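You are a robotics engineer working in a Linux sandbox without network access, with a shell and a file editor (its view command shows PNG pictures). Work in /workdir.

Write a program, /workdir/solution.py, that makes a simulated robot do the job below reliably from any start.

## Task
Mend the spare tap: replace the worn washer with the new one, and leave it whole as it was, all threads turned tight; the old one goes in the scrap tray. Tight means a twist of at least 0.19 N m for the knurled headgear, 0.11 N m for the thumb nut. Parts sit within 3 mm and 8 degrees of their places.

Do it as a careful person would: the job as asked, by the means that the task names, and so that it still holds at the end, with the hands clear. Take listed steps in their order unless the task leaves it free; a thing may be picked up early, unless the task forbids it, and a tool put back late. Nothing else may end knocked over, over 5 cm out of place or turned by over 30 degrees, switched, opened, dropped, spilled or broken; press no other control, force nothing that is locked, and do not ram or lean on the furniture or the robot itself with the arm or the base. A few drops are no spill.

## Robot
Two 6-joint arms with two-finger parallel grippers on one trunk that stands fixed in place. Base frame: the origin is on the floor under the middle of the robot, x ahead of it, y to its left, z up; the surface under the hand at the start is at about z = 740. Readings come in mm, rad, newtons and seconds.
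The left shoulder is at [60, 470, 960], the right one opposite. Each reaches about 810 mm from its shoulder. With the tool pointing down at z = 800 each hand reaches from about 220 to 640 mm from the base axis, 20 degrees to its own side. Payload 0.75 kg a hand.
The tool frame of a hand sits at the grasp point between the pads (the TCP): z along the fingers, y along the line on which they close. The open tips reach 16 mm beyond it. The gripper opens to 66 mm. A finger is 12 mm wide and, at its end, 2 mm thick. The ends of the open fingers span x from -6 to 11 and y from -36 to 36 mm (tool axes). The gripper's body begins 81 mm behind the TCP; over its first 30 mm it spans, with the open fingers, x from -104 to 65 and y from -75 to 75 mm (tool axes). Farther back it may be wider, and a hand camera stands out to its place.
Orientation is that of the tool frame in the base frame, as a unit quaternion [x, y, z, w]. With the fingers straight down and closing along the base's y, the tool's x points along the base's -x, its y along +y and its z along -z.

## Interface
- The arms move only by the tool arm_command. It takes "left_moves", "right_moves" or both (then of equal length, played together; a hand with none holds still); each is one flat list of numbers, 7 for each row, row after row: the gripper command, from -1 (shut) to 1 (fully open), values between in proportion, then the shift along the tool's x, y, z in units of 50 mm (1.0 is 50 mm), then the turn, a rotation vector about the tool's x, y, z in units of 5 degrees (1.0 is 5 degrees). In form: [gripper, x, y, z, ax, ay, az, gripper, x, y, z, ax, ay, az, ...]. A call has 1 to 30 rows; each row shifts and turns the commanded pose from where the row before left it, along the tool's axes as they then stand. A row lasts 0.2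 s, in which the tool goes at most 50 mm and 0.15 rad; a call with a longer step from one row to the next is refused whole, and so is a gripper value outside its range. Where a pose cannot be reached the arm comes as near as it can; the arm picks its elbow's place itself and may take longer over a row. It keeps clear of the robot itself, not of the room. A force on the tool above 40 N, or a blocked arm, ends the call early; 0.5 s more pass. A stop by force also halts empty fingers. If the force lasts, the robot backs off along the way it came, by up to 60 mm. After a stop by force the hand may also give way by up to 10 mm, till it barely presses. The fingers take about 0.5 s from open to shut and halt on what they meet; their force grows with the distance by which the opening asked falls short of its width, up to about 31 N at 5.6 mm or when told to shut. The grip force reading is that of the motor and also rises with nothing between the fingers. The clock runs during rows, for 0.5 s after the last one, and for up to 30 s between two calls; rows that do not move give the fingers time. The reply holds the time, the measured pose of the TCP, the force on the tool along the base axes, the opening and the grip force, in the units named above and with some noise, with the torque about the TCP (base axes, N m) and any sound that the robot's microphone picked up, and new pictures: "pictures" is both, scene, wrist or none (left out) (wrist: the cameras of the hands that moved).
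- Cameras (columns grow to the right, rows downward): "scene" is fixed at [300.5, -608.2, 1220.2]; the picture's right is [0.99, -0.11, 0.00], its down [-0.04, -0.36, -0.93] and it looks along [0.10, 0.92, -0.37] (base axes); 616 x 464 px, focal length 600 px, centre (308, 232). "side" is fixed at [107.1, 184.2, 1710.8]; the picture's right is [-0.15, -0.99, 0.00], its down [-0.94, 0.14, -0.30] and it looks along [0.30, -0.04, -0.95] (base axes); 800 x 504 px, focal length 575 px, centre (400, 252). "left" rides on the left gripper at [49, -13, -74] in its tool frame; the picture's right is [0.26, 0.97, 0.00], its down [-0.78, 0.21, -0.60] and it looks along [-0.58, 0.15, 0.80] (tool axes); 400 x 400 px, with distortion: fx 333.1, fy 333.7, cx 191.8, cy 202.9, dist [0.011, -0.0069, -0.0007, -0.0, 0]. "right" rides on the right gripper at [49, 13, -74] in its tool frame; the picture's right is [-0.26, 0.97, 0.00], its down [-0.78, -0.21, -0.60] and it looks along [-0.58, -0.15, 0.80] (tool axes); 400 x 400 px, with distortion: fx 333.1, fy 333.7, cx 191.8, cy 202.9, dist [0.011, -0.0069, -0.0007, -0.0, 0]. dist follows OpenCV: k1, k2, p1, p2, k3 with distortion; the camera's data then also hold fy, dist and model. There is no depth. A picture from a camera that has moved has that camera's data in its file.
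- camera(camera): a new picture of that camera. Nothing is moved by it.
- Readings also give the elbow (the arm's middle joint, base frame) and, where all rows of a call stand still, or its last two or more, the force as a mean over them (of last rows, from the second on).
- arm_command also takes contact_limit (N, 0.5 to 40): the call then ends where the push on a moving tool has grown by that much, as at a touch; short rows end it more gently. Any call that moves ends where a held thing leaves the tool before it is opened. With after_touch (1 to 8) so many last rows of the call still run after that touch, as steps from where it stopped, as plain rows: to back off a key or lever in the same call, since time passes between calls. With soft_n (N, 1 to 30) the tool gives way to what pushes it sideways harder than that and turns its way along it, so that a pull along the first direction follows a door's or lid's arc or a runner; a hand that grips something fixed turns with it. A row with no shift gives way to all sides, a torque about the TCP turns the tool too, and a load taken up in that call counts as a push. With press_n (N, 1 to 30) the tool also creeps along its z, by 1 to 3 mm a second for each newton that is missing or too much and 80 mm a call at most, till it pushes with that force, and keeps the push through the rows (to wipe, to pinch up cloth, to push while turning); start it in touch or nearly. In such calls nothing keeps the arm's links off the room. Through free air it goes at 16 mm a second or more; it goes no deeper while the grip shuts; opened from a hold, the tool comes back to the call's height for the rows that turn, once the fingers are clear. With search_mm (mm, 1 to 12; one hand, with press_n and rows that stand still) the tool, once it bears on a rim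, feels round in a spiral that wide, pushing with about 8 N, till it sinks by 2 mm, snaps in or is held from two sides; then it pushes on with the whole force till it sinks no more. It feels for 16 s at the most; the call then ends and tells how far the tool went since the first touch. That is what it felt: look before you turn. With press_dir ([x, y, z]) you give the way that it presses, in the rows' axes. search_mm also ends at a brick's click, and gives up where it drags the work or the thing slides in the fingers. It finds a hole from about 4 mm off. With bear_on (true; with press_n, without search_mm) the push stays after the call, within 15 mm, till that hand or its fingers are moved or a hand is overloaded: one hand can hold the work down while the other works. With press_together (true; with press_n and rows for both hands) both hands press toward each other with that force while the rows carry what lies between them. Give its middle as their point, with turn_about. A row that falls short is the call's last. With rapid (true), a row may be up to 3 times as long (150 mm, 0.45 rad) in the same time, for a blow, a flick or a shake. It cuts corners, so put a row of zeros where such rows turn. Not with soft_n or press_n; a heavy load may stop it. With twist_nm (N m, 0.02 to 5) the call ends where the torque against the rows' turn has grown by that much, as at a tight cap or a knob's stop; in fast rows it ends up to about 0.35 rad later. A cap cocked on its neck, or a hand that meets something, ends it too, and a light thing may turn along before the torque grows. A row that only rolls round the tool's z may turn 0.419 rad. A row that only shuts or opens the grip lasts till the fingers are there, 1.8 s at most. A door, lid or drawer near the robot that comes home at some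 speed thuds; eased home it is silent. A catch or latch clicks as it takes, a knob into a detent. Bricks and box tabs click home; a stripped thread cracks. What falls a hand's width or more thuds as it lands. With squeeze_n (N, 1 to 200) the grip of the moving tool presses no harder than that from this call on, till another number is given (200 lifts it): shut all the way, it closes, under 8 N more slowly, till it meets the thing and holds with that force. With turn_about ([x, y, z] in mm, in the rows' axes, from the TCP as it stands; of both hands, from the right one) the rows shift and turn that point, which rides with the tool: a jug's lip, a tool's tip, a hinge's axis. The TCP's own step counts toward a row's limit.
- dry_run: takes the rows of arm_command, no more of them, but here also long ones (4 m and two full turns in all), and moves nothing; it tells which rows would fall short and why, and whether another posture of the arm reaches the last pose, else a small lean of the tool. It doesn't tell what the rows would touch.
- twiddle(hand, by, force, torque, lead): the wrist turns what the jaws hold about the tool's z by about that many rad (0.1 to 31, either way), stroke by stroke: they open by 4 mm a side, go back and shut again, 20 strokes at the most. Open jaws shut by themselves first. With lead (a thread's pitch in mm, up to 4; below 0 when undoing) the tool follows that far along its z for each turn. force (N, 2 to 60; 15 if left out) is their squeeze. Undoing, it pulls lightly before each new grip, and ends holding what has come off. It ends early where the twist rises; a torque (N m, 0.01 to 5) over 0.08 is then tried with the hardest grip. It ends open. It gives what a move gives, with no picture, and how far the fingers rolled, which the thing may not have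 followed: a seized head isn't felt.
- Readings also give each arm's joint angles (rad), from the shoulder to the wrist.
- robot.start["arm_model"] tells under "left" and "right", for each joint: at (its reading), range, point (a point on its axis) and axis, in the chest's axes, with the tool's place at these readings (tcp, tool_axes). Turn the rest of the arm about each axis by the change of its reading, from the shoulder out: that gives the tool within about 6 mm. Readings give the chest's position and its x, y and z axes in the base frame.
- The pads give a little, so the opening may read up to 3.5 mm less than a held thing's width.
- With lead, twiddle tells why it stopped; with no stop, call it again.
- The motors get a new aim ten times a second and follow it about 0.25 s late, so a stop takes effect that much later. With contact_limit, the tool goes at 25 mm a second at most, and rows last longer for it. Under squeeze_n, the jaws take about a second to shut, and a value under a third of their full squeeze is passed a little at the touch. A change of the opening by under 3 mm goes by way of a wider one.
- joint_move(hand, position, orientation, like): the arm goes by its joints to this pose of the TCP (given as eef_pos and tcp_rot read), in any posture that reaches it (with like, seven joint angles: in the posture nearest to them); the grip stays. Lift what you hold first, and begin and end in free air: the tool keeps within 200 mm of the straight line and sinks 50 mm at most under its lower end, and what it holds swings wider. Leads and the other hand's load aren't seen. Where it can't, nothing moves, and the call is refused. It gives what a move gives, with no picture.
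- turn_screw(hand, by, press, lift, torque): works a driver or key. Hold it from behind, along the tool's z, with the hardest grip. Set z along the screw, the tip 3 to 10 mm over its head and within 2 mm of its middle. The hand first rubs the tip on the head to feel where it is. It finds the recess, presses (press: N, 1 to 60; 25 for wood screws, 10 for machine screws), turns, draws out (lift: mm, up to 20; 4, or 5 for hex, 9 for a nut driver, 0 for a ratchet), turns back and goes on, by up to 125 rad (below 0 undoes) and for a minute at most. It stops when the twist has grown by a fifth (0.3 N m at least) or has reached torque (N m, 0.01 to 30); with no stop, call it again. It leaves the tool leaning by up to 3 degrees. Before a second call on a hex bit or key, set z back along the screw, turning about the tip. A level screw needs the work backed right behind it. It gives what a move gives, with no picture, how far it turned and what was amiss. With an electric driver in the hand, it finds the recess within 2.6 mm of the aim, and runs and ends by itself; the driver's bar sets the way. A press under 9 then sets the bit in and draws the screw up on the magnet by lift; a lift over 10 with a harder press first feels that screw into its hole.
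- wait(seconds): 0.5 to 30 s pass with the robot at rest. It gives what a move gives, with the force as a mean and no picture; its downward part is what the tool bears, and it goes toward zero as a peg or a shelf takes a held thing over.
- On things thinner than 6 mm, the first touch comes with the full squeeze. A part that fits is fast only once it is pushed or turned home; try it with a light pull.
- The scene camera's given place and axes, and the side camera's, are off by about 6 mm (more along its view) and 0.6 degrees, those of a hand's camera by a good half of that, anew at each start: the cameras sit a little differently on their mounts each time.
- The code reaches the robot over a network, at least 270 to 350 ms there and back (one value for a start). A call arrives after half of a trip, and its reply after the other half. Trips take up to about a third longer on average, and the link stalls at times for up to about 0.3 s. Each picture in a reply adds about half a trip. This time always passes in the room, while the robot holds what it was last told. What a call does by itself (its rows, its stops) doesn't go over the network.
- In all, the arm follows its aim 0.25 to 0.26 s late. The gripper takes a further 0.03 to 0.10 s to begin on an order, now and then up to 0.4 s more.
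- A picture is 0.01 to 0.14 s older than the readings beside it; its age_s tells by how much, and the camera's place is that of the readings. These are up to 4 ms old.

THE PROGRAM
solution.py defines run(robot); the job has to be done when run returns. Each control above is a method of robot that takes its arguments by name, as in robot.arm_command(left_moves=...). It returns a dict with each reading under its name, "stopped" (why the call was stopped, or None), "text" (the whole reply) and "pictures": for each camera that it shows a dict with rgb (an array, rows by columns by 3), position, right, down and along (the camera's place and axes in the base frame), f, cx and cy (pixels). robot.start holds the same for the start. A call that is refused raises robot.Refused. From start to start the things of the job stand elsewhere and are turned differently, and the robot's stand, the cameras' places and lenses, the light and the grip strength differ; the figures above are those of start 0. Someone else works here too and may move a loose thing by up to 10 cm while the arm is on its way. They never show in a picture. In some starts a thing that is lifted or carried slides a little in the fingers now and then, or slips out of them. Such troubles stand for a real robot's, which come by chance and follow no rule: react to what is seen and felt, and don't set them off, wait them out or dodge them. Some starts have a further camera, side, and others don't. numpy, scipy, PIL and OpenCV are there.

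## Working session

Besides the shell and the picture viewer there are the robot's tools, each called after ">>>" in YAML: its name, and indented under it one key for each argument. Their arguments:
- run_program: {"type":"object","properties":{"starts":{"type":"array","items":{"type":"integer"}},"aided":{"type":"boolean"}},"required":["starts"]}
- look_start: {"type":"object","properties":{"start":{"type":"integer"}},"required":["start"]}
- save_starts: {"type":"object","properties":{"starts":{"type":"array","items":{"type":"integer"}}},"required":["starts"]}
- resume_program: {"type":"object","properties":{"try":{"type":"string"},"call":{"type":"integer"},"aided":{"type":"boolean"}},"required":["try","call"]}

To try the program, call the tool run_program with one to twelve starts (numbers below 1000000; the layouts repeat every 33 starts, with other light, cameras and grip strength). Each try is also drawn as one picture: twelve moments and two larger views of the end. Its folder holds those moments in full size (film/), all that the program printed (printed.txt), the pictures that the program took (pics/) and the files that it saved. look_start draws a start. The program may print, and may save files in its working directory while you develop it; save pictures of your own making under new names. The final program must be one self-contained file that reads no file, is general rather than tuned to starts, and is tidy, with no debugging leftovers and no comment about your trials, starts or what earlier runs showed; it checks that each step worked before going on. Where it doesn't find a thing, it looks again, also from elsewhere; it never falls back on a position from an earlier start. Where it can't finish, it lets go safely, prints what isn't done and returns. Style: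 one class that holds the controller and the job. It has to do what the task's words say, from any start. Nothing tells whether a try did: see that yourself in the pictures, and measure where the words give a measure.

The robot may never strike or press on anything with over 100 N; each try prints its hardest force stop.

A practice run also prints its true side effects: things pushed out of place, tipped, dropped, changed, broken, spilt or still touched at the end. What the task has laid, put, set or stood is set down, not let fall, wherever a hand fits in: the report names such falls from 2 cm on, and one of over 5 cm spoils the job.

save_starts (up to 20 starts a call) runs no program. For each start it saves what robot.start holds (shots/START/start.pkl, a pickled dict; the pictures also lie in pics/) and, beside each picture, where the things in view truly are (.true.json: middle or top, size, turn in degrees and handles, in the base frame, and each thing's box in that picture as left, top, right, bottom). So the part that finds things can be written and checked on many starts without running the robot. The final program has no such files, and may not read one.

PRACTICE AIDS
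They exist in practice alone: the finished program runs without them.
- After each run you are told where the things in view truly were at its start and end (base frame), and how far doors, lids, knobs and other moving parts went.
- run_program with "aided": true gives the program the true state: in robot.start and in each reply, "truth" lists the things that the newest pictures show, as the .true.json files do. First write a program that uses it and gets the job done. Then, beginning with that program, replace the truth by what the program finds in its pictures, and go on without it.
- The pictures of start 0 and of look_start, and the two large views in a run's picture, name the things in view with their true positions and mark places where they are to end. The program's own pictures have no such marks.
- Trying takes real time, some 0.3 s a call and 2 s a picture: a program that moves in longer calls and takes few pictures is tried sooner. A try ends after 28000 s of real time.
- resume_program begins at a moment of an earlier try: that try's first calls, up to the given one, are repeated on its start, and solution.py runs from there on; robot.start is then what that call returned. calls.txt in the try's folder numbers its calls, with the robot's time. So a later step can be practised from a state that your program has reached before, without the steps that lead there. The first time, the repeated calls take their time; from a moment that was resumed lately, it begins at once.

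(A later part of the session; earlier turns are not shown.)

```bash
cd /workdir && sed -n 430,860p dev/job.py
```

```text
            for cost, pose in sorted(ranked, key=lambda choice: choice[0]):
                bearing = self.bearing(pose[:3, 3])
                farther = frame([spare * np.cos(bearing), spare * np.sin(bearing), 0]) @ at_height(pose, self.clear_height())
                if self.joints_for(farther) is not None and self.joints_for(pose) is not None:
                    return cost, pose
        raise Setback("a place is out of reach")

    def rolls(self, point):
        """The yaws that the tool can take at a point, each with its cost."""
        return [(3 * abs(roll), self.bearing(point) + roll) for roll in np.radians(np.arange(-150, 151, 15))]

    def free_place(self, name):
        """The tool pose that stands the held part on a bare piece of bench near the tap, with room to grip it again."""
        heights = self.heights(name)
        room = 5 * ndimage.distance_transform_edt(heights == 0) - radius_of("handle")
        reach = apart(self.cells, self.arm.points[1])
        costs = 0.2 * apart(self.cells, self.tap()[:3, 3]) + (35 - room).clip(0) + (reach - 470).clip(0) + (300 - reach).clip(0)
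        costs[(room < 10) | (reach > 620)] = np.inf
        options = []
        while len(options) < 20 and np.isfinite(costs.min()):
            cell = np.unravel_index(costs.argmin(), costs.shape)
            place, rolls = self.cells[cell], self.rolls(self.cells[cell])
            with suppress(Setback):
                later = self.roomiest([(cost, self.gripping(name, place, yaw)) for cost, yaw in rolls], heights, OPEN)[0]
                choices = [(costs[cell] + later + cost, self.carrying(place, yaw)) for cost, yaw in rolls]
                options.append(self.roomiest(choices, heights, PARTS[name].opening))
            costs[apart(self.cells, place) < 25] = np.inf
        if not options:
            raise Setback("there is no room on the bench")
        return min(options, key=lambda option: option[0])[1]

    # ---- handling

    def gripping(self, name, place, yaw, lean=0.0):
        """The tool pose that grips a part whose foot is at a place, as deep as the fingertips have room."""
        size = PARTS[name]
        lowest = size.thread.lowest if size.thread and name in self.mounted else FINGERTIP + 1
        pads = np.r_[place[:2], max(place[2] + size.hold, BENCH + lowest) - 10]
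        return downward(pads, yaw) @ frame(axes=turn([0, -lean, 0])) @ frame([-size.ahead, 0, -10])

    def carrying(self, place, yaw):
        """The tool pose that stands the held part at a place."""
        tool = np.linalg.inv(self.in_hand)
        return upright(place, yaw - yaw_of(tool)) @ tool

    def close_on(self, name, pose):
        self.set_grip(0)
        if abs(self.arm.width - PARTS[name].width) > 4:
            self.set_grip(PARTS[name].opening)
            raise Setback(f"the fingers missed the {name}")
        self.held, self.in_hand, self.held_width = name, np.linalg.inv(self.tool()) @ pose, self.arm.width

    def wanted_lean(self, name):
        """Parts are gripped from straight above, but the worn washer with the tool leaning out if the tray is far off."""
        far = apart(self.places.get("tray", self.tap())[:3, 3], self.arm.points[1]) if name == "worn washer" else 0
        return np.radians(np.clip((far - 465) / 3.5, 0, 30))

    def best_grasp(self, name):
        pose = self.places[name]
        place, choices = pose[:3, 3], []
        for cost, yaw in self.rolls(place):
            if name == "handle":
                yaw += wrap(yaw_of(pose) - yaw, np.pi / 2)
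            for lean in np.radians(np.arange(-20, 51, 10)):
                extra = abs(lean - self.wanted_lean(name)) * (30 if "washer" in name else 230)
                choices.append((cost + extra, self.gripping(name, place, yaw, lean)))
        return self.roomiest(choices, self.heights(name), PARTS[name].opening)[1]

    def approach(self, name):
        """Opens the hand over a loose part, looking for it anew on the way; returns the grasp in the part's frame."""
        self.set_grip(OPEN)
        if name not in self.places:
            self.search(name)
        for _ in range(5):
            expected, grasp = self.places[name], self.best_grasp(name)
            self.travel(grasp @ frame([15, 0, -65]))
            if self.stayed(name, self.look()):
                change = wrap(yaw_of(self.places[name]) - yaw_of(expected), np.pi / 2) if name == "handle" else 0
                self.places[name] = upright(self.places[name][:3, 3], yaw_of(expected) + change)
                return np.linalg.inv(expected) @ grasp
        raise Setback(f"the {name} is not where it was seen")

    def fetch(self, name):
        """Picks a loose part up; puts it back if it slides in the fingers as it is lifted."""
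        relative = self.approach(name)
        self.set_grip(PARTS[name].opening)
        self.settle(raised(self.places[name] @ relative, height_of(name) + FINGERTIP + 6 - PARTS[name].hold), 1.5, 3, 3)
        self.move(self.places[name] @ relative, 80)
        view = self.look()
        doubt = np.r_[3, 3, 1e-3, 1e-5, 1e-5, 0.1 if name == "handle" else 1e-5]
        seen = fit_shape(view, SHAPES[name], self.places[name], doubt, view.pose, (12, 6, 3, 2))
        if seen.score < 0.5:
            raise Setback(f"the {name} is not between the fingers")
        self.settle(seen.pose @ relative, 0.8, 1.5, 4)
        self.close_on(name, seen.pose)
        closed = self.look()
        pose = fit_shape(closed, SHAPES[name], seen.pose, doubt / 2, closed.pose, (5, 3, 2)).pose
        if name == "headgear":
            scores = square_scores(view, seen.pose[:3, 3]) + square_scores(closed, pose[:3, 3])
            pose = upright(pose[:3, 3], SQUARE_TURNS[scores.argmax()])
        self.in_hand = gripped = np.linalg.inv(self.tool()) @ pose
        with suppress(Setback):
            self.move(raised(self.tool(), 25), 80)
        if self.held:
            self.look_at_load()
            if self.held_width > PARTS[name].width - 4 and self.in_hand[2, 3] < gripped[2, 3] + 7:
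                del self.places[name]
                return
            self.let_down(pose[:3, 3], yaw_of(self.tool()))
        raise Setback(f"the {name} slipped in the fingers")

    def let_down(self, place, yaw):
        """Lowers the held part until it stands at a place just below it, and lets go of it."""
        name, pose = self.held, self.carrying(place, yaw)
        if self.miss(pose)[2] < -12:
            self.move(raised(pose, 9), 60, free=False)
        if self.sink(raised(pose, -2)) > 20:
            raise Setback(f"something is in the way of the {name}")
        standing = self.tool() @ self.in_hand
        self.places[name] = upright(np.r_[standing[:2, 3], place[2]], yaw_of(standing))
        self.set_grip(PARTS[name].opening)
        self.move(raised(self.tool(), 30), 80)

    def stand(self, place, yaw):
        self.travel(self.carrying(place + UP * 35, yaw))
        self.let_down(place, yaw)

    def look_past(self, pose):
        """A picture, past the held part and on its way, of the place where a tool pose would stand it."""
        asides = [at_height(pose @ frame([45, side, -140]), max(self.clear_height(), 170)) for side in (-80, 50)]
        here = self.tool()[:3, 3]
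        self.travel(min(asides, key=lambda aside: (self.joints_for(aside) is None, apart(aside[:3, 3], here))))
        view = self.look_at_load()
        screen(view, self.tap_shape(), self.tap())
        return view

    def stand_on_bench(self):
        for _ in range(5):
            pose = self.free_place(self.held)
            place = (pose @ self.in_hand)[:3, 3]
            view = self.look_past(pose)
            pixels = project(view, self.cells[apart(self.cells, place) < radius_of(self.held) + 10])
            pixels = pixels[inside(view, pixels) & np.isinf(sample(view.blocked, pixels, 0))]
            if (sample(view.maps["wood"], pixels) < 0.3).sum() < 8:
                return self.stand(place, yaw_of(pose))
            self.cluttered.append(place)
        raise Setback("there is no room on the bench")

    def stand_on(self, base, level):
        """Stands the held part on the middle of a loose thing, after a look at whether that is still there."""
        if base not in self.places:
            self.search(base)
        for _ in range(5):
            place = self.places[base][:3, 3] + UP * level
            choices = [(cost, self.carrying(place, yaw)) for cost, yaw in self.rolls(place)]
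            pose = self.roomiest(choices, self.heights(base), PARTS[self.held].opening)[1]
            if self.stayed(base, self.look_past(pose)):
                return self.stand(self.places[base][:3, 3] + UP * level, yaw_of(pose))
        raise Setback(f"the {base} is not where it was seen")

    def set_aside(self):
        """The flat handle goes on top of the nut, where the fingers can reach down past it."""
        if self.held == "handle":
            self.stand_on("nut", height_of("nut"))
        else:
            self.stand_on_bench()

    def scrap(self):
        """Stands the worn washer in the scrap tray and sees that it is there."""
        self.stand_on("tray", 4)
        self.travel(at_height(self.tool() @ frame([25, 0, -120]), 175))
        view = self.look()
        tray = draw(view, np.linalg.inv(self.places["tray"]) @ view.pose, SHAPES["tray"])[0] >= 0
        if view.maps["green"][tray].sum() < 100:
            del self.places["worn washer"]
            raise Setback("the worn washer is not in the tray")

    # ---- work on the tap

    def facing(self, roll=0.0):
        return self.bearing(self.tap()[:3, 3]) + roll

    def inspect(self, name):
        """Looks at a part on the tap from above; returns its sighting."""
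        size, shape = PARTS[name], SHAPES["spindle" if name == "headgear" else name]
        self.travel(downward(self.on_axis(self.clear_height()), self.facing(-0.5)) @ frame([12, 0, 0]))
        view = self.look()
        self.recentre(view)
        if "washer" in name:
            seat = self.on_axis(size.seat)
            hole = project(view, seat + lathe((3, 0)))
            return SimpleNamespace(pose=upright(seat), score=sample(view.maps[shape[0][0]], hole).mean(), rise=0)
        doubt = np.r_[0.4, 0.4, 4, 1e-5, 1e-5, 0.15 if name == "handle" else 1e-5]
        starts = [upright(self.on_axis(size.seat + rise), yaw_of(rest)) for rise in (0, 6, 12) for rest in rests(name)[0]]
        start = max(starts, key=lambda pose: likeness(view, np.linalg.inv(pose) @ view.pose, shape))
        seen = fit_shape(view, shape, start, doubt, view.pose, (8, 4, 2))
        seen.rise = seen.pose[2, 3] - BENCH - size.seat
        return seen

    def square_yaw(self):
        """The turn of the spindle's square on the tap, from three sides."""
        scores = 0
        for roll in (-1.1, -0.5, 0.1):
            self.travel(downward(self.on_axis(168), self.facing(roll)))
            scores += square_scores(self.look(), self.on_axis(PARTS["headgear"].seat))
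        return SQUARE_TURNS[scores.argmax()]

    def reach_for(self, name, foot, yaw):
        """Comes down on a part of the tap with open fingers."""
        grasp = self.gripping(name, self.on_axis(foot), yaw, self.wanted_lean(name))
        self.set_grip(PARTS[name].opening)
        self.travel(at_height(grasp, self.clear_height()))
        self.settle(raised(grasp, 25), 1.2, 3, 3)
        self.move(grasp, 80)
        self.settle(grasp, 0.8, 1.5, 4)

    def roll_back(self, name, roll):
        """Lets go of a threaded part and rolls the wrist to an angle, with the fingers around it."""
        self.set_grip(PARTS[name].opening)
        tool = self.tool()
        if apart(tool[:3, 3], self.on_axis(0)) > 4.5:
            self.settle(downward(self.on_axis(tool[2, 3] - BENCH), yaw_of(tool)), 2, 3, 3)
        self.roll(roll - self.arm.joints[5])

    def regrip(self, name, foot, roll):
        self.roll_back(name, roll)
        grasp = self.gripping(name, self.on_axis(foot), self.facing(roll))
        self.settle(downward(grasp[:3, 3], yaw_of(self.tool())), 1.0, 1.8, 3)
        self.close_on(name, upright(self.on_axis(foot), yaw_of(self.tool())))

    def comes_up(self):
        """Pulls lightly; True if the held part follows."""
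        before = self.tool()
        for height in (7.5, 9.5, 11.5):
            self.trim(raised(before, height), free=False)
            if self.tool()[2, 3] > before[2, 3] + 3.5:
                return True
        self.drive(self.arm.joints.copy(), free=False)
        return False

    def unscrew(self, name, rise):
        size, thread = PARTS[name], PARTS[name].thread
        self.reach_for(name, size.seat + rise, self.facing(-STROKE / 2))
        for _ in range(2 * int(thread.length / thread.pitch * 2 * np.pi / STROKE) + 4):
            self.regrip(name, size.seat + min(rise, thread.length), -STROKE / 2)
            if rise >= thread.length and self.comes_up():
                return
            self.roll(STROKE)
            rise += thread.pitch * STROKE / (2 * np.pi)
        raise Setback(f"the {name} does not come undone")

    def take_from_tap(self, name):
        size, seen = PARTS[name], self.inspect(name)
        if seen.score < 0.3:
            raise Setback(f"the {name} is not seen on the tap")
        if size.thread:
            self.unscrew(name, seen.rise if seen.rise > 1.5 else 0)
        else:
            yaw = self.facing()
            if name == "handle":
                self.handle_yaw = yaw_of(seen.pose)
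                yaw += wrap(self.handle_yaw - yaw, np.pi / 2)
            self.reach_for(name, size.seat, yaw)
            self.close_on(name, upright(self.on_axis(size.seat), yaw_of(seen.pose)))
        self.draw_out()
        self.mounted.remove(name)

    def draw_out(self):
        """Lifts the held part straight up until it is free of the tap."""
        yaw, foot = yaw_of(self.tool()), (self.tool() @ self.in_hand)[2, 3] - BENCH
        top = PARTS[self.held].entry + 10
        for height in np.linspace(foot, top, int(max(top - foot, 0) / 14) + 2)[1:]:
            pose = self.carrying(self.on_axis(height), yaw)
            self.move(pose, 50)
            if np.hypot(*self.miss(pose)[:2]) > 2:
                self.trim(pose)
            if self.miss(pose)[2] > 12:
                raise Setback(f"the {self.held} sticks")

    def goes_on(self, yaw, offset):
        """Lowers the held part on to the tap; True if it gets down to its seat, or catches on its thread."""
        size = PARTS[self.held]
        end = size.seat + (size.thread.length if size.thread else 0)
        self.settle(self.carrying(self.on_axis(size.entry + 7) + offset, yaw), across=1)
        if self.sink(self.carrying(self.on_axis(end - 5) + offset, yaw)) > 12:
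            return False
        if size.thread:
            self.roll(-STROKE / 2 - self.arm.joints[5], twist_nm=0.15)
        return not (size.thread and self.comes_up())

    def offer(self, name):
        """Brings the held part on to the tap, trying places around the middle if it does not go on at once."""
        yaw = self.facing({"nut": STROKE / 2, "headgear": STROKE / 2 - 0.8}.get(name, 0))
        if name in ("handle", "headgear"):
            yaw += wrap(self.handle_yaw - yaw_of(self.carrying(np.zeros(3), yaw) @ self.in_hand), np.pi / 2)
        self.travel(self.carrying(self.on_axis(PARTS[name].entry + 22), yaw))
        self.recentre(self.look_at_load())
        if not self.grip_is_deep():
            raise Setback(f"the {name} has slid too far in the fingers")
        for offset in ((0, 0), (1.2, 0), (-1.2, 0), (0, 1), (0, -1), (2.4, 0), (-2.4, 0)):
            if self.goes_on(yaw, turn(UP * yaw) @ np.r_[offset, 0]):
                return
            self.draw_out()
            self.roll(wrap(yaw - self.facing()) - self.arm.joints[5])
        raise Setback(f"the {name} does not go on")

    def tighten(self, name):
        """Turns on in small steps until the twist, less the wrist's own friction, is well above what is asked."""
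        size = PARTS[name]
        self.roll_back(name, 1.5)
        idle = []
        for _ in range(4):
            self.roll(-0.05)
            idle.append(self.arm.torque)
        self.regrip(name, size.seat, self.arm.joints[5] - 0.05)
        start, twists = self.tool()[:3, 3], [0]
        for _ in range(14):
            self.roll(-0.06)
            twists.append(self.arm.torque - np.mean(idle[1:]))
            if min(twists[-2:]) > 1.6 * size.thread.tight or apart(self.tool()[:3, 3], start) > 2:
                break
        return np.convolve(twists, [0.5, 0.5]).max() > 1.2 * size.thread.tight

    def screw_home(self, name, rise):
        """Long quick strokes at first; towards the end slow ones, each short enough for one call with its twist stop."""
        size, thread = PARTS[name], PARTS[name].thread
        for _ in range(int(thread.length / thread.pitch * 2 * np.pi / STROKE) + 10):
            stroke, step = (STROKE, 0.41) if rise > 1.5 * thread.pitch else (3.4, 0.12)
            self.regrip(name, size.seat + max(rise, 0), stroke / 2)
            free = self.roll(-stroke, step, twist_nm=0.15) and apart(self.tool()[:3, 3], self.on_axis(0)) < 5
            rise -= thread.pitch * (stroke / 2 - self.arm.joints[5]) / (2 * np.pi)
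            if (not free or rise < -thread.pitch) and self.tighten(name):
                return
        raise Setback(f"the {name} does not come tight")

    def put_on(self, name):
        size = PARTS[name]
        if self.held:
            self.set_aside()
        if name in self.mounted:
            self.take_off(name)
        if name == "handle":
            self.handle_yaw = self.square_yaw()
        self.fetch(name)
        if not self.grip_is_deep() or -self.in_hand[2, 2] < np.cos(0.6 if "washer" in name else 0.1):
            self.set_aside()
            self.fetch(name)
        self.offer(name)
        self.mounted.append(name)
        if size.thread:
            self.screw_home(name, size.thread.length - 0.8 * size.thread.pitch)
        self.set_grip(size.opening)
        self.move(raised(self.tool(), 20), 60)
        seen = self.inspect(name)
        if seen.score < 0.3 or abs(seen.rise) > 4:
            raise Setback(f"the {name} is not seated")

    def take_off(self, name):
        if name in self.mounted:
            self.take_from_tap(name)
        if name == "worn washer":
            if not self.held:
                self.fetch(name)
            self.scrap()
        elif self.held:
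            self.set_aside()
        else:
            self.search(name)

    # ---- the job

    def back_off(self):
        """Lets go of what is part of the tap, and lifts the hand clear."""
        if self.held and self.held not in self.mounted:
            self.look_at_load()
        elif self.arm.grip == -1:
            self.set_grip(PARTS[self.held].opening if self.held else 50)
        self.move(at_height(self.tool(), max(self.clear_height(), self.tool()[2, 3] - BENCH)), 80)

    def recover(self, name):
        """Gets the hand clear after a setback, and looks whether a part that has left the fingers is on the tap."""
        self.back_off()
        if name and not self.held and name not in self.places:
            self.mounted = [other for other in self.mounted if other != name] + [name]
            if self.inspect(name).score < 0.3:
                self.mounted.remove(name)

    def persist(self, step, name=None):
        for attempt in range(8):
            try:
                if attempt:
                    self.recover(name)
                return step(name) if name else step()
            except (Setback, np.linalg.LinAlgError) as trouble:
                print(f"Setback: {trouble}.")
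        raise Setback("a step keeps failing")

    def empty_hand(self):
        self.back_off()
        if self.held:
            self.stand_on_bench()

    def withdraw(self):
        with suppress(Setback):
            self.persist(self.empty_hand)
        with suppress(Setback):
            self.set_grip(OPEN)
            self.travel(downward(self.arm.points[1] + [290, -150, 100], 0))

    def mend(self):
        steps = [("finding the tap", self.get_bearings, None)]
        steps += [(f"taking off the {name}", self.take_off, name) for name in reversed(self.mounted)]
        steps += [(f"fitting the {name}", self.put_on, name) for name in ["new washer"] + self.mounted[1:]]
        try:
            while steps:
                self.persist(*steps[0][1:])
                steps.pop(0)
            print("The tap is mended.")
        except Setback as trouble:
            print(f"Stopped because {trouble}. Not done: {', '.join(step[0] for step in steps)}.")
        self.withdraw()


def run(robot):
    TapMender(robot).mend()
```

```bash
cd /workdir && cat tools/lg.sh; cat dev/dbg2.py; tools/lg.sh runs/044_start62 268 304 | cut -c1-260
```

```text
#!/bin/bash
# lg.sh run from_call to_call [extra exclude pattern]
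awk -v a=$2 -v b=$3 '{n=substr($1,2)+0; if(n>=a&&n<=b)print}' runs/$1/log.txt | grep -vE "> (set_grip|settle|roll|close_on|has_slid|spot|comes_up|sink|free_place|best_grasp)|wanted_lean|< set_grip|MARK${4:+|$4}" | sed -E 's/ +/ /g; s/\[ /[/g; s/ \]/]/g; s/ F\[/ F[/; s/ j5 / j/; s/^\[([0-9]+) [0-9]+s\]/\1/' | sed -E 's/ l\[[^]]*\]> j/> j/; s/\] \[[^]]*\] </] </; s/· //' | cut -c1-150
import sys, pickle, os, time, traceback, importlib
from job import *
import job, see
np.set_printoptions(precision=2, suppress=True, linewidth=220)
TN={'nut':'thumb nut','handle':'cross handle','bell':'bell cover','headgear':'knurled headgear','worn washer':'worn washer','new washer':'new washer','tray':'scrap tray'}
QUIET={'wanted_lean','read_arm','forward','inverse','true_tool','tool','tap','on_axis','bearing','joints_for','call','take_in','rows_to','still','play','drive','miss','clear_height','placed','tap_shape','sight_tap','sight_fingers','sweep','grip_is_deep','calibrate','heights','roomiest','rolls','gripping','carrying','facing','persist','look','move','trim','travel'}
def short(a,s=None):
    if isinstance(a,np.ndarray) and a.shape==(4,4):
        o=s.tap()[:3,3] if s is not None and hasattr(s,'tap_guess') else 0
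        return f"<{a[:3,3]-o} y{np.degrees(yaw_of(a)):.0f} l{np.degrees(a[:2,2])}>"
    if isinstance(a,SimpleNamespace):
        if hasattr(a,'smooth'): return f'view{getattr(a,"k","")}'
        return '{'+' '.join(f'{k}={short(v,s)}' for k,v in vars(a).items() if k not in('fit','edges','errors'))+'}'
    if isinstance(a,(float,np.floating)): return f'{a:.2f}'
    if isinstance(a,np.ndarray) and a.size>12: return f'arr{a.shape}'
    return str(a)[:90]
class Dev(TapMender):
    def __init__(s,robot,state=None):
        s.f=open('log.txt','w'); s.n=0; s.k=0; s.depth=0; s.t0=robot.start.get('truth'); s.tr=s.t0; s.true_tap=None
        for t in s.t0 or []:
            if t['name']=='bell cover': s.true_tap=np.r_[t['centre'][:2],740]
        if state:
            d=pickle.load(open(state,'rb')); s.__dict__.update(d); s.robot=robot; s.depth=0
            for v in s.survey: s.fill(v)
        else: super().__init__(robot)
        for fn in ('fit_shape',):
            def w(*a,_f=getattr(see,fn),**k):
                r=_f(*a,**k); s.last_fit=(a[1],r,a[4]); 
                if hasattr(a[0],'k'): s.overlay(a[0],a[1],r,a[4])
                return r
            setattr(job,fn,w)
    def fill(s,v):
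        v.raw=(v.raw if hasattr(v,'raw') else v.smooth).astype(np.float32); s.wood=getattr(s,'wood',WOOD); s.placed(v)
    def overlay(s,v,shape,r,camera):
        k=2; im=cv2.resize(v.smooth,None,fx=k,fy=k,interpolation=cv2.INTER_CUBIC).clip(0,255).astype(np.uint8); cam=np.linalg.inv(r.pose)@camera
        for h in draw(v,cam,shape)[1].values(): cv2.polylines(im,[np.rint(((project(v,h,cam)+.5)*k-.5)*16).astype(np.int32)],True,(0,255,255),1,cv2.LINE_AA,4)
        if r.fit:
            for p in r.fit.edges[:,3:5]: cv2.circle(im,tuple(np.rint((p+.5)*k-.5).astype(int)),1,(255,0,255),-1)
        cv2.putText(im,f'{v.k} {r.score:.2f}',(5,25),0,0.9,(255,255,255),2); cv2.imwrite(f'o{v.k:03d}.jpg',im[...,::-1])
    def say(s,*a): print(f'[{s.n} {s.now["clock"]:.0f}s]' if hasattr(s,'now') else '','  '*s.depth,*a,file=s.f,flush=True)
    def st(s):
        r=s.now; a=s.arm; sd=a.side
        return f"{short(s.tool(),s)} j5 {a.joints[5]:.2f} F{np.array(r.get(sd+'_mean force',r[sd+'_wrist_force']))} Mz {a.torque} w {a.width}"
    def call(s,name,**k):
        r=super().call(name,**k); s.n+=1
        if r.get('truth'): s.tr=r['truth']
        ex={a:b for a,b in r.items() if a not in ('text','pictures','truth','clock','taken','chest position','chest axes') and not a.startswith(('left_','right_')) and 'allow a turn' not in a and 'stops so' not in a and b is not None}
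        if ex: s.say('!!',name,ex)
        return r
    def drive(s,joints,*a,**k):
        A=s.arm; rec=dict(n=s.n,q0=A.joints.copy(),aim0=A.aim.copy(),goal=joints.copy(),held=s.held,args=(a,k),side=A.side)
        r=super().drive(joints,*a,**k); rec.update(q1=A.joints.copy(),aim1=A.aim.copy(),ok=r)
        with open('drives.pkl','ab') as f: pickle.dump(rec,f)
        return r
    def move(s,pose,*a,**k):
        super().move(pose,*a,**k); m=s.miss(pose); s.say('· move',m[:3],np.degrees(m[3:]),s.st())
    def trim(s,pose,*a,**k):
        r=super().trim(pose,*a,**k); m=s.miss(pose); s.say('· trim',m[:3],np.degrees(m[3:]),s.st()); return r
    def true_parts(s):
        if s.true_tap is None: return ''
        R=turn(UP*(s.bearing(s.tap()[:3,3])-s.bearing(s.true_tap)))[:2,:2]
        return ' | '.join(f"{n} {(R@(np.array(t['centre'][:2])-s.true_tap[:2])).round(1)} z{t['foot_top_z'][0]-740:.1f} y{t['yaw']} t{t['tilt']}" for n in TN for t in s.tr if t['name']==TN[n] and (n==s.held or n==getattr(s,'topic',None)))
    def look(s):
        v=super().look(); s.k+=1; v.k=s.k
        d={k:x for k,x in vars(v).items() if k not in('smooth','maps','blocked')}
        d.update(raw=v.raw.astype(np.float16),wood=s.wood,tool=s.tool(),tap=s.tap(),tr=s.tr,true_tap=s.true_tap,held=s.held,in_hand=s.in_hand,places=dict(s.places),mounted=list(s.mounted))
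        pickle.dump(d,open(f'v{s.k:03d}.pkl','wb')); s.say('· look',s.k,s.true_parts()); return v
    def mark(s,name):
        d={k:v for k,v in s.__dict__.items() if k not in('robot','f','last_fit','tap_sights','finger_sights')}
        d['now']={k:v for k,v in s.now.items() if k!='pictures'}
        d['survey']=[SimpleNamespace(**{k:(x.astype(np.float16) if k=='raw' else x) for k,x in vars(v).items() if k not in('smooth','maps','blocked')}) for v in s.survey]
        pickle.dump(d,open(f'state_{s.n}.pkl','wb')); s.say('MARK',name,s.n)
def wrapped(name,f):
    def g(s,*a,**k):
        if name in('take_off','put_on','withdraw'): s.mark(f'{name} {a}')
        if a and isinstance(a[0],str) and a[0] in TN: s.topic=a[0]
        t=time.process_time(); s.say('>',name,*[short(x,s) for x in a],*[f'{q}={short(x,s)}' for q,x in k.items()]); s.depth+=1
        try:
            r=f(s,*a,**k)
        except Setback as e:
            s.depth-=1; s.say('X',name,e)
            if name in('take_off','put_on') and s.true_tap is not None: s.topic=a[0]; s.look()
            raise
        s.depth-=1
        ex=''
        if name=='close_on':
            ih=s.in_hand; ex=f"in_hand {ih[:3,3]} tilt {np.degrees(ih[:2,2])} part {short(s.tool()@ih,s)} w {s.arm.width} "
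        if name=='look_at_load': ex=f'in_hand {s.in_hand[:3,3]}'
        if name=='recentre': ex=f'tap {s.tap()[:2,3]}'
        if name in('study_tap','find_tap','get_bearings'): E=s.arm.errors; ex=f"rms {s.calibrate():.2f} {len(s.tap_sights)} {len(s.finger_sights)} {np.degrees(E[:5])} {E[5:9]} {np.degrees(E[9:12])} tap {s.tap()[:2,3]} {np.degrees(yaw_of(s.tap())):.1f}"
        if name in('roll','set_grip'): ex=s.st()
        if r is not None or ex: s.say('<',name,'' if r is None else short(r,s),ex)
        return r
    return g
for name,f in list(vars(TapMender).items()):
    if callable(f) and not isinstance(f,staticmethod) and not name.startswith('_') and name not in QUIET: setattr(Dev,name,wrapped(name,f))
def run(robot,state=None):
    e=Dev(robot,state)
    try: e.mend()
    except Exception: e.say(traceback.format_exc()); print(traceback.format_exc()[-600:])
    print('calls',e.n,'looks',e.k,'clock',e.now['clock'])awk: fatal: cannot open file `runs/runs/044_start62/log.txt' for reading: No such file or directory
```

```bash
cd /workdir && tools/lg.sh runs/044_start77 285 302 | cut -c1-260; grep -n "stopped in row" runs/044_start77/log.txt runs/044_start62/log.txt runs/044_start31/log.txt | cut -c1-700
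```

```text
runs/044_start77/log.txt:673:[298 648s]            !! arm_command {'stopped': 'stopped in row 3 (left hand): the force on the tool passed its limit at 40 N (the readings are from after the stop); the commanded pose is now the measured one', 'stopped in row 3 (left hand)': 'the force on the tool passed its limit at 40 N (the readings are from after the stop); the commanded pose is now the measured one'}
runs/044_start77/log.txt:838:[373 816s]          !! arm_command {'stopped': 'stopped in row 22 (left hand): the torque grew by the amount asked; the commanded pose is now the measured one', 'stopped in row 22 (left hand)': 'the torque grew by the amount asked; the commanded pose is now the measured one'}
runs/044_start77/log.txt:1208:[547 1166s]          !! arm_command {'stopped': 'stopped in row 14 (left hand): the torque grew by the amount asked; the commanded pose is now the measured one', 'stopped in row 14 (left hand)': 'the torque grew by the amount asked; the commanded pose is now the measured one'}
runs/044_start62/log.txt:672:[300 669s]            !! arm_command {'stopped': 'stopped in row 5 (left hand): the force on the tool passed its limit at 40 N (the readings are from after the stop); the commanded pose is now the measured one', 'stopped in row 5 (left hand)': 'the force on the tool passed its limit at 40 N (the readings are from after the stop); the commanded pose is now the measured one'}
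runs/044_start62/log.txt:762:[341 750s]            !! arm_command {'stopped': 'stopped in row 5 (left hand): the force on the tool passed its limit at 40 N (the readings are from after the stop); the commanded pose is now the measured one', 'stopped in row 5 (left hand)': 'the force on the tool passed its limit at 40 N (the readings are from after the stop); the commanded pose is now the measured one'}
runs/044_start62/log.txt:924:[413 926s]          !! arm_command {'stopped': 'stopped in row 25 (left hand): the torque grew by the amount asked; the commanded pose is now the measured one', 'stopped in row 25 (left hand)': 'the torque grew by the amount asked; the commanded pose is now the measured one'}
runs/044_start62/log.txt:1292:[588 1274s]          !! arm_command {'stopped': 'stopped in row 15 (left hand): the torque grew by the amount asked; the commanded pose is now the measured one', 'stopped in row 15 (left hand)': 'the torque grew by the amount asked; the commanded pose is now the measured one'}
runs/044_start31/log.txt:463:[182 438s]        !! arm_command {'stopped': 'stopped in row 7 (left hand): the held thing left the tool; the commanded pose is now the measured one', 'stopped in row 7 (left hand)': 'the held thing left the tool; the commanded pose is now the measured one'}
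runs/044_start31/log.txt:794:[335 776s]          !! arm_command {'stopped': 'stopped in row 15 (left hand): the torque grew by the amount asked; the commanded pose is now the measured one', 'stopped in row 15 (left hand)': 'the torque grew by the amount asked; the commanded pose is now the measured one'}
runs/044_start31/log.txt:1161:[508 1129s]          !! arm_command {'stopped': 'stopped in row 13 (left hand): the torque grew by the amount asked; the commanded pose is now the measured one', 'stopped in row 13 (left hand)': 'the torque grew by the amount asked; the commanded pose is now the measured one'}awk: fatal: cannot open file `runs/runs/044_start77/log.txt' for reading: No such file or directory
```

```bash
cd /workdir && tools/lg.sh 044_start62 268 345 | cut -c1-220
```

```text
268 < best_grasp <[127.58 82.2 22.] y99 l[0. 0.]> 
270 move [2.23 1.62 1.23] <[127.86 65.79 123.77] y99> j2.37 F[-4.5 3. -0.8] Mz -0.03 w 65.7
271 move [-1.5 1.64 -0.53] <[131.52 65.87 87.53] y99> j2.37 F[-0.5 0.2 0.4] Mz -0.04 w 65.7
272 look 34 headgear [128. 81.] z0.0 y-30.0 t0
272 > stayed headgear view34
272 < spot {pose=<[127.4 81.85 0.] y0 l[0. -0.]> score=0.93} 
272 < stayed True 
272 < approach <[-337.54 -97.24 -718.] y0 l[0. 0.]> 
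274 move [-0.32 2.94 1.84] <[127.62 79.46 96.16] y99> j2.35 F[6.7 -4.5 -1.8] Mz 0.04 w 51.7
275 trim [-1.27 1.61 -2.07] <[128.52 80.75 100.07] y100> j2.36 F[2.4 -2.3 0.3] Mz -0.01 w 51.7
276 trim [0.33 0.33 2.27] <[127.01 81.95 95.73] y99> j2.35 F[3.8 -3. -1.7] Mz -0.02 w 51.7
277 move [-0.49 -1.87 -0.58] <[127.79 84.25 22.58] y100> j2.35 F[-0.2 -0.7 0.1] Mz -0.01 w 51.7
278 look 35 headgear [128. 81.] z0.0 y-30.0 t0
279 trim [-1.07 -0.63 -0.7] <[128.1 83.25 22.7] y99> j2.34 F[-0.5 0.7 -0.5] Mz 0.07 w 51.7
280 trim [1.65 0.2 -0.79] <[125.51 82.44 22.79] y99> j2.34 F[-5.4 3.2 0.2] Mz 0.04 w 51.7
281 trim [-1.02 0.5 -1.6] <[128.11 82.15 23.6] y99> j2.34 F[2.5 -1.3 0.] Mz 0.0 w 51.7
282 trim [1.17 -0.54 -0.08] <[126. 83.14 22.08] y99> j2.34 F[-4.6 4. -0.2] Mz 0.02 w 51.7
283 < close_on in_hand [0.57 -1.05 22.18] tilt [0.44 0.79] part <[127.16 82.04 0.] y99 l[0. 0.]> w 37.2 
284 look 36 headgear [126. 81.] z0.0 y-30.0 t0
285 move [1.26 -0.65 4.47] <[125.19 83.18 42.72] y99> j2.34 F[2.2 -2.2 -4.] Mz 0.05 w 37.2
285 > look_at_load
286 look 37 headgear [126. 81.] z21.0 y-30.0 t1
286 < look_at_load view37 in_hand [1.37 0.38 22.2]
286 > offer headgear
287 move [2.69 -1.39 2.37] <[122.71 84.48 138.83] y99> j2.34 F[-2.5 1.9 -3.2] Mz -0.04 w 37.2
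288 move [0.05 -0.34 1.76] <[1.38 0.97 139.44] y48> j1.76 F[1.7 -2.5 -2.8] Mz 0.0 w 37.2
288 > look_at_load
289 look 38 headgear [1. -0.] z117.0 y-82.0 t1
289 < look_at_load view38 in_hand [1.37 0.38 22.2]
289 > recentre view38
289 < recentre tap [337.99 97.48]
289 > goes_on 0.84 [0. 0. 0.]
290 move [-0.91 0.04 2.12] <[2.34 0.45 124.07] y48> j1.76 F[4.4 -4.3 -2.5] Mz -0.09 w 37.2
291 trim [-0.31 -0.84 -1.89] <[1.74 1.34 128.09] y49> j1.77 F[-1.4 2.9 -1.3] Mz 0.05 w 37.2
292 trim [-0.55 -1.47 1.63] <[2.04 1.85 124.56] y48> j1.76 F[-1.4 3.3 -2.5] Mz 0.07 w 37.2
293 trim [0.21 -0.4 1.22] <[1.34 0.85 124.97] y48> j1.76 F[0.4 -0.4 -2.6] Mz 0.05 w 37.2
294 trim [-0.17 -0.05 -0.07] <[1.74 0.45 121.25] y48> j1.76 F[-1.3 1.8 -2.5] Mz 0.02 w 37.2
295 trim [-1.03 0.47 -0.36] <[2.55 -0.04 118.05] y48> j1.76 F[3.8 -3.3 -3.1] Mz -0.04 w 37.2
296 trim [0.29 -0.62 1.77] <[1.45 0.86 112.41] y48> j1.76 F[-1. 0.1 -3.4] Mz 0.02 w 37.2
297 trim [0.13 -0.71 1.89] <[1.65 0.87 108.79] y48> j1.76 F[-2.9 3.7 -3.5] Mz -0.07 w 37.2
298 trim [-0.37 -0.32 1.2] <[2.15 0.48 105.98] y48> j1.76 F[-1.1 1.2 -2.7] Mz 0.0 w 37.2
299 trim [-0.51 0.96 1.2] <[2.25 -0.72 102.48] y48> j1.76 F[4. -5.3 -3.9] Mz -0.06 w 37.2
300 !! arm_command {'stopped': 'stopped in row 5 (left hand): the force on the tool passed its limit at 40 N (the readings are from after the stop); t
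300 X sink the arm was stopped on its way
300 X goes_on the arm was stopped on its way
300 X offer the arm was stopped on its way
300 X put_on the arm was stopped on its way
301 look 39 headgear [0. -1.] z76.0 y-79.0 t2
301 > recover headgear
301 > back_off
301 > look_at_load
302 look 40 headgear [0. -1.] z76.0 y-79.0 t2
302 < look_at_load view40 in_hand [1.37 0.38 22.2]
303 move [1.73 -1.97 5.37] <[-1.42 2.43 135.82] y48> j1.76 F[2.1 -2.8 -2.8] Mz 0.04 w 37.0
303 > put_on headgear
303 > set_aside
303 > stand_on_bench
303 < free_place <[127.45 79.15 22.18] y99 l[-0.71 -0.56]> 
303 > look_past <[127.45 79.15 22.18] y99 l[-0.71 -0.56]>
304 move [0.55 -0.27 -1.14] <[-1.93 2.72 142.34] y48> j1.76 F[-0.4 -0.5 -1.9] Mz 0.05 w 37.0
305 move [0.65 -0.62 1.61] <[86.32 28.85 168.39] y99> j2.47 F[0.8 -0.1 -2.2] Mz -0.08 w 37.0
305 > look_at_load
306 look 41 headgear [87. 28.] z146.0 y-28.0 t1
306 < look_at_load view41 in_hand [1.37 0.38 22.2]
306 < look_past view41 
306 > stand [465. 175. 740.] 1.73
307 move [-1.04 0.95 -0.58] <[128.55 78.36 141.77] y99> j2.34 F[8.3 -5.6 -2.2] Mz -0.05 w 37.0
308 move [1.82 -0.71 -1.2] <[125.73 79.9 58.38] y99> j2.33 F[-1. 1.1 -1.7] Mz -0.03 w 37.0
308 > let_down [465. 175. 740.] 1.73
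309 move [0.64 -0.21 0.48] <[126.93 79.37 30.7] y99> j2.33 F[-1.9 1.5 -1.6] Mz -0.03 w 37.0
310 trim [1.42 -0.28 1.81] <[126.22 79.38 25.38] y99> j2.33 F[-2.4 1.6 -1.8] Mz -0.01 w 37.0
311 trim [1.11 -0.39 1.82] <[126.52 79.5 21.87] y99> j2.33 F[2.1 -1.4 -2.7] Mz 0.02 w 37.0
312 trim [1.11 -0.29 -1.68] <[126.52 79.39 21.87] y99> j2.33 F[-7.4 5.4 0.8] Mz -0.01 w 37.0
312 < sink 1.68 
314 move [-1.2 1.19 1.83] <[127.71 78.22 50.04] y99> j2.33 F[2.6 -1.9 -2.9] Mz 0.0 w 51.9
314 > fetch headgear
314 > approach headgear
315 < best_grasp <[125.82 78.3 22.] y99 l[0. 0.]> 
316 move [-0.45 0.46 1.79] <[128.15 77.78 123.21] y99> j2.33 F[2. -0.8 -1.1] Mz -0.01 w 65.9
317 move [0.67 1.34 -0.27] <[127.47 62.14 125.27] y99> j2.37 F[4.8 -3.3 -0.5] Mz 0.0 w 65.9
318 move [-0.27 -0.22 -1.3] <[128.42 63.7 88.3] y99> j2.37 F[0.8 -0.2 -0.2] Mz 0.02 w 65.9
319 look 42 headgear [126. 78.] z0.0 y-28.0 t0
319 > stayed headgear view42
319 < spot {pose=<[125.98 78.59 0.] y51 l[-0. -0.]> score=0.94} 
319 < stayed True 
319 < approach <[-337.66 -97.11 -718.] y48 l[0. 0.]> 
321 move [0.2 -0.54 0.46] <[125.76 79.6 97.54] y99> j2.35 F[-4.3 2.7 -0.2] Mz 0.03 w 51.9
322 move [-2.12 -0.24 0.44] <[127.98 79.29 21.56] y99> j2.35 F[5.2 -5.3 -1.6] Mz 0.0 w 51.9
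323 look 43 headgear [126. 78.] z0.0 y-28.0 t0
324 trim [0.7 -0.23 -0.05] <[124.99 79.18 22.05] y99> j2.34 F[-5.6 4.3 -0.4] Mz -0.05 w 51.9
325 < close_on in_hand [-0.18 0.54 22.16] tilt [-0.1 0.51] part <[125.62 78.48 0.] y51 l[-0. -0.]> w 37.0 
326 look 44 headgear [126. 78.] z0.0 y-28.0 t0
327 move [-1.18 0.1 3.26] <[127.57 78.23 43.9] y99> j2.34 F[5. -2.4 -3.] Mz 0.01 w 37.0
327 > look_at_load
328 look 45 headgear [127. 77.] z21.0 y-28.0 t0
328 < look_at_load view45 in_hand [0.58 0.72 22.16]
328 > offer headgear
329 move [3.76 -1.81 2.74] <[123.91 80.03 138.42] y99> j2.35 F[-0.2 0.5 -3.1] Mz -0.01 w 37.0
330 move [-0.96 -1.01 1.75] <[1.9 0.53 139.41] y40> j1.63 F[1.9 -1.1 -2.] Mz -0.06 w 37.0
330 > look_at_load
331 look 46 headgear [1. 0.] z117.0 y-86.0 t0
331 < look_at_load view46 in_hand [0.58 0.72 22.16]
331 > recentre view46
331 < recentre tap [338.06 97.56]
331 > goes_on 0.70 [0. 0. 0.]
332 move [0.63 -1.98 2.18] <[0.46 1.46 123.97] y40> j1.63 F[0.5 -0.9 -4.2] Mz -0.07 w 37.0
333 trim [-0.8 0.76 -1.96] <[1.67 -0.94 128.12] y40> j1.62 F[-0.4 0.9 -2.7] Mz 0.01 w 37.0
334 trim [-0.31 0.34 1.16] <[1.27 -0.64 125.] y40> j1.62 F[2.6 -3.1 -2.] Mz -0.02 w 37.0
335 trim [0.26 -0.72 -1.32] <[0.76 0.26 122.47] y40> j1.62 F[-3.1 3.9 -1.8] Mz -0.04 w 37.0
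336 trim [-0.2 -1.26 0.41] <[1.26 0.67 117.24] y40> j1.63 F[-0.9 1.1 -3.] Mz -0.05 w 37.0
337 trim [-0.48 -0.01 0.51] <[1.56 -0.52 113.64] y40> j1.62 F[4. -3.7 -3.2] Mz -0.03 w 37.0
338 trim [-0.48 -0.31 -1.17] <[1.55 -0.32 111.82] y40> j1.63 F[1.8 -1.9 -2.4] Mz -0.03 w 37.0
339 trim [0.03 -1.81 0.56] <[1.15 0.99 106.58] y40> j1.62 F[-1.5 1.6 -1.2] Mz -0.06 w 37.0
340 trim [0.02 -0.77 -0.84] <[1.15 -0.01 104.48] y40> j1.63 F[-0.3 -0.2 -1.1] Mz 0.05 w 37.0
341 !! arm_command {'stopped': 'stopped in row 5 (left hand): the force on the tool passed its limit at 40 N (the readings are from after the stop); t
341 X sink the arm was stopped on its way
341 X goes_on the arm was stopped on its way
341 X offer the arm was stopped on its way
341 X put_on the arm was stopped on its way
342 look 47 headgear [0. 0.] z76.0 y-88.0 t0
342 > recover headgear
342 > back_off
342 > look_at_load
343 look 48 headgear [0. 0.] z76.0 y-88.0 t0
343 < look_at_load view48 in_hand [0.58 0.72 22.16]
344 move [0.78 -0.69 3.63] <[0.28 1.45 137.52] y40> j1.63 F[3.1 -4. -2.6] Mz -0.05 w 37.1
344 > put_on headgear
344 > set_aside
344 > stand_on_bench
344 < free_place <[127.76 78.12 22.16] y99 l[-0.52 0.02]> 
344 > look_past <[127.76 78.12 22.16] y99 l[-0.52 0.02]>
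345 move [2.18 0.89 2.93] <[84.69 24.96 167.06] y99> j2.47 F[1.6 -2.7 -0.9] Mz 0.07 w 37.1
345 > look_at_load
```

```bash
cd /workdir && tools/lg.sh 044_start77 280 340 | cut -c1-220
```

```text
280 trim [-0.67 -0.19 -0.17] <[-44. -85.58 22.17] y-92> j-0.51 F[-0.4 0.8 -0.7] Mz 0.03 w 51.9
281 < close_on in_hand [0.15 -0.65 22.37] tilt [-0.02 -0.49] part <[-44.72 -85.29 0.] y-92 l[0. 0.]> w 37.4 
282 look 36 headgear [-42.5 -84.8] z0.0 y136.0 t0
283 move [0.12 -0.2 5.76] <[-43.97 -85.4 41.6] y-92> j-0.51 F[3. -5.6 -4.] Mz 0.02 w 37.4
283 > look_at_load
284 look 37 headgear [-42.5 -83.8] z19.0 y136.0 t1
284 < look_at_load view37 in_hand [0.06 0.03 22.36]
284 > offer headgear
285 move [-0.66 -2.26 4.32] <[-43.27 -83.26 137.05] y-92> j-0.51 F[1.4 -3.7 -3.] Mz 0.08 w 37.4
286 move [2.13 1.5 -0.32] <[-2.14 -1.23 141.68] y39> j1.61 F[3. -4.7 -2.4] Mz -0.07 w 37.4
286 > look_at_load
287 look 38 headgear [-3. -1.1] z120.0 y-93.0 t0
287 < look_at_load view38 in_hand [0.06 0.03 22.36]
287 > recentre view38
287 < recentre tap [342.52 105.48]
287 > goes_on 0.68 [0. 0. 0.]
288 move [1.33 0.01 -2.33] <[-1.32 0.12 128.69] y39> j1.61 F[0.8 -0.5 -3.1] Mz 0.0 w 37.4
289 trim [0.87 -0.45 -0.83] <[-0.84 0.54 127.19] y39> j1.61 F[-0.9 2.3 -1.8] Mz 0.0 w 37.4
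290 trim [0.75 0.16 0.16] <[-0.76 -0.08 124.7] y39> j1.62 F[0.9 -2. -3.5] Mz 0.01 w 37.4
291 trim [-0.69 0.24 0.14] <[0.59 -0.19 121.22] y39> j1.61 F[2.9 -2.7 -1.8] Mz 0.01 w 37.4
292 trim [-0.53 1. -1.82] <[0.46 -0.89 119.69] y39> j1.61 F[2.8 -3.2 -2.5] Mz -0.05 w 37.4
293 trim [0.36 0.33 -0.1] <[-0.29 -0.35 114.47] y39> j1.62 F[1.2 -2.8 -2.] Mz 0.03 w 37.4
294 trim [-0.61 1.01 -2.12] <[0.58 -0.98 112.98] y39> j1.61 F[2.2 -2.5 -2.2] Mz -0.02 w 37.4
295 trim [0.24 -0.36 -0.32] <[-0.16 0.24 107.68] y39> j1.61 F[0.3 -1.5 -2.3] Mz -0.05 w 37.4
296 trim [-0.28 0.44 -1.21] <[0.28 -0.49 105.07] y39> j1.61 F[1.8 -3.3 -2.] Mz -0.02 w 37.4
297 trim [-0.36 1.14 -0.18] <[0.41 -1.17 100.54] y39> j1.61 F[2.1 -3.2 -2.6] Mz 0.02 w 37.4
298 !! arm_command {'stopped': 'stopped in row 3 (left hand): the force on the tool passed its limit at 40 N (the readings are from after the stop); t
298 X sink the arm was stopped on its way
298 X goes_on the arm was stopped on its way
298 X offer the arm was stopped on its way
298 X put_on the arm was stopped on its way
299 look 39 headgear [0. 0.] z76.0 y-92.0 t0
299 > recover headgear
299 > back_off
299 > look_at_load
300 look 40 headgear [0. 0.] z76.0 y-92.0 t0
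300 < look_at_load view40 in_hand [0.06 0.03 22.36]
301 move [-0.13 -0.31 3.65] <[0.02 -0.17 137.71] y39> j1.61 F[2.7 -3.8 -2.1] Mz -0.02 w 37.4
301 > put_on headgear
301 > set_aside
301 > stand_on_bench
301 < free_place <[-47.35 -85.53 22.36] y-92 l[-0.49 -0.]> 
301 > look_past <[-47.35 -85.53 22.36] y-92 l[-0.49 -0.]>
302 move [-0.33 -1.3 1.91] <[6.1 -41.55 168.09] y-92> j-0.64 F[3.6 -4.7 -1.6] Mz 0.0 w 37.4
302 > look_at_load
303 look 41 headgear [6.8 -41.9] z145.0 y137.0 t2
303 < look_at_load view41 in_hand [0.06 0.03 22.36]
303 < look_past view41 
303 > stand [295. 20. 740.] -1.61
304 move [1.97 0.71 0.91] <[-49.32 -86.36 140.45] y-93> j-0.51 F[1.2 -2.7 -1.6] Mz 0.03 w 37.4
305 move [-2.91 -1.21 0.58] <[-44.35 -84.29 56.78] y-92> j-0.52 F[1.2 -1.6 -1.4] Mz -0.02 w 37.4
305 > let_down [295. 20. 740.] -1.61
306 move [-0.86 -3.01 1.84] <[-46.48 -82.68 29.52] y-92> j-0.51 F[0.5 1.1 -2.1] Mz -0.05 w 37.4
307 trim [0.64 -1.89 1.8] <[-47.84 -83.74 25.56] y-92> j-0.51 F[0.6 -2.3 -3.1] Mz 0.01 w 37.4
308 trim [-0.05 -1.86 0.1] <[-47.18 -83.73 23.76] y-92> j-0.51 F[-1. 2.7 -1.3] Mz -0.01 w 37.4
309 trim [-0.24 -1.26 -3.19] <[-47.01 -84.24 23.55] y-92> j-0.52 F[-1.4 1.8 0.9] Mz 0.01 w 37.4
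310 trim [-0.47 -0.92 -3.09] <[-46.82 -84.55 23.45] y-92> j-0.52 F[-2.4 1.7 2.] Mz -0.01 w 37.4
311 trim [-0.8 -0.28 -3.09] <[-46.52 -85.16 23.45] y-92> j-0.51 F[1.2 -2.4 2.5] Mz -0.02 w 37.4
312 trim [-0.9 -0.18 -3.09] <[-46.42 -85.26 23.45] y-92> j-0.51 F[1.7 -2.5 2.1] Mz 0.01 w 37.4
312 < sink 3.09 
314 move [-0.84 -0.19 -1.35] <[-45.51 -85.35 54.8] y-92> j-0.51 F[0.2 0. -1.3] Mz 0.03 w 52.4
314 > fetch headgear
314 > approach headgear
315 < best_grasp <[-46.64 -85.8 22.] y-92 l[0. 0.]> 
316 move [-0.32 -0.7 0.67] <[-45.19 -84.45 124.33] y-92> j-0.51 F[2.2 -3.6 -1.2] Mz 0.06 w 66.0
317 move [1.53 0.6 1.36] <[-47.57 -71.43 123.64] y-93> j-0.52 F[1.9 -3.9 -1.2] Mz -0.01 w 66.0
318 move [0.23 -0.65 -1.39] <[-46.28 -70.14 88.39] y-92> j-0.52 F[-1.3 1.7 -0.6] Mz 0.0 w 66.0
319 look 42 headgear [-45.5 -83.9] z0.0 y137.0 t0
319 > stayed headgear view42
319 < spot {pose=<[-46.49 -85.03 0.] y49 l[0. 0.]> score=0.95} 
319 < stayed True 
319 < approach <[-342.91 -105.79 -718.] y-142 l[0. 0.]> 
321 move [0.36 -1.81 -0.08] <[-46.86 -83.74 98.08] y-93> j-0.51 F[-2.9 5.9 -1.1] Mz -0.02 w 51.9
322 trim [-0.02 0.39 -0.33] <[-46.5 -85.85 98.33] y-92> j-0.50 F[-0.2 0.2 -0.8] Mz 0.0 w 51.9
323 move [0.56 -0.23 -0.45] <[-47.06 -85.34 22.45] y-92> j-0.50 F[-0.9 0.9 -1.6] Mz -0.11 w 51.9
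324 look 43 headgear [-45.5 -83.9] z0.0 y137.0 t0
325 < close_on in_hand [0.78 -0.19 22.55] tilt [0.13 -0.] part <[-47.02 -84.81 0.] y49 l[0. -0.]> w 37.4 
326 look 44 headgear [-44.5 -83.8] z0.0 y137.0 t0
327 move [0.08 -1.36 3.83] <[-46.91 -84.49 43.71] y-92> j-0.50 F[0. -0.6 -3.2] Mz -0.02 w 37.4
327 > look_at_load
328 look 45 headgear [-45.5 -82.9] z21.0 y137.0 t0
328 < look_at_load view45 in_hand [0.62 0.02 22.55]
328 > offer headgear
329 move [0.36 -2.09 2.49] <[-47.23 -82.45 139.06] y-92> j-0.50 F[-1.8 3. -3.6] Mz -0.02 w 37.4
330 move [1.3 0.52 0.99] <[-0.76 -0.01 140.56] y40> j1.63 F[3.3 -3.5 -2.1] Mz -0.01 w 37.4
330 > look_at_load
331 look 46 headgear [-2. -1.] z119.0 y-90.0 t0
331 < look_at_load view46 in_hand [0.62 0.02 22.55]
331 > recentre view46
331 < recentre tap [342.36 105.47]
331 > goes_on 0.70 [0. 0. 0.]
332 move [1.91 -0.85 1.09] <[-1.28 1.19 125.46] y40> j1.63 F[-2.3 2.8 -2.4] Mz 0.0 w 37.4
333 trim [-0.22 0.99 -2.02] <[0.59 -0.36 128.57] y40> j1.63 F[-1.3 2.4 -2.3] Mz -0.04 w 37.4
334 trim [0.95 0.08 1.6] <[-0.42 0.38 124.95] y40> j1.63 F[2.1 -3.3 -2.6] Mz 0.02 w 37.4
335 trim [0.06 -0.04 -1.25] <[0.32 0.54 127.8] y40> j1.63 F[-1.8 2.6 -2.5] Mz -0.05 w 37.4
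336 trim [0.9 -0.42 -0.22] <[-0.41 0.86 125.28] y40> j1.63 F[-0.7 2.2 -3.2] Mz 0.06 w 37.4
337 trim [0.18 0.53 1.4] <[0.33 -0.13 120.16] y40> j1.63 F[1.3 -2.6 -2.1] Mz 0.05 w 37.4
338 trim [0.23 0.14 0.39] <[0.32 0.18 117.66] y40> j1.63 F[1.2 -2.1 -2.8] Mz -0.01 w 37.4
339 trim [0.19 -0.05 -0.01] <[0.39 0.29 114.56] y40> j1.63 F[-1.8 2.3 -2.9] Mz -0.01 w 37.4
340 trim [-0.01 0.66 0.42] <[0.63 -0.4 110.63] y41> j1.64 F[1.3 -2.3 -2.4] Mz 0.05 w 37.4
```

```bash
cd /workdir && ls runs/044_start62 | grep -v -E "^(v|o)[0-9]" ; grep -c "passed its limit" runs/0[34]*/log.txt | grep -v ":0"; ls -d runs/0[34]* | wc -l; sed -n 298,302p runs/044_start62/calls.txt | cut -c1-900
```

```text
calls.txt
drives.pkl
film
film.png
log.txt
pics
printed.txt
solution.py
state_124.pkl
state_150.pkl
state_202.pkl
state_227.pkl
state_267.pkl
state_303.pkl
state_32.pkl
state_344.pkl
state_432.pkl
state_472.pkl
state_523.pkl
state_609.pkl
state_97.pkl
runs/044_start62/log.txt:2
runs/044_start77/log.txt:1
79
298 665.1 s arm_command
299 667.0 s arm_command
300 669.4 s arm_command
301 669.7 s camera
302 670.3 s camera
```

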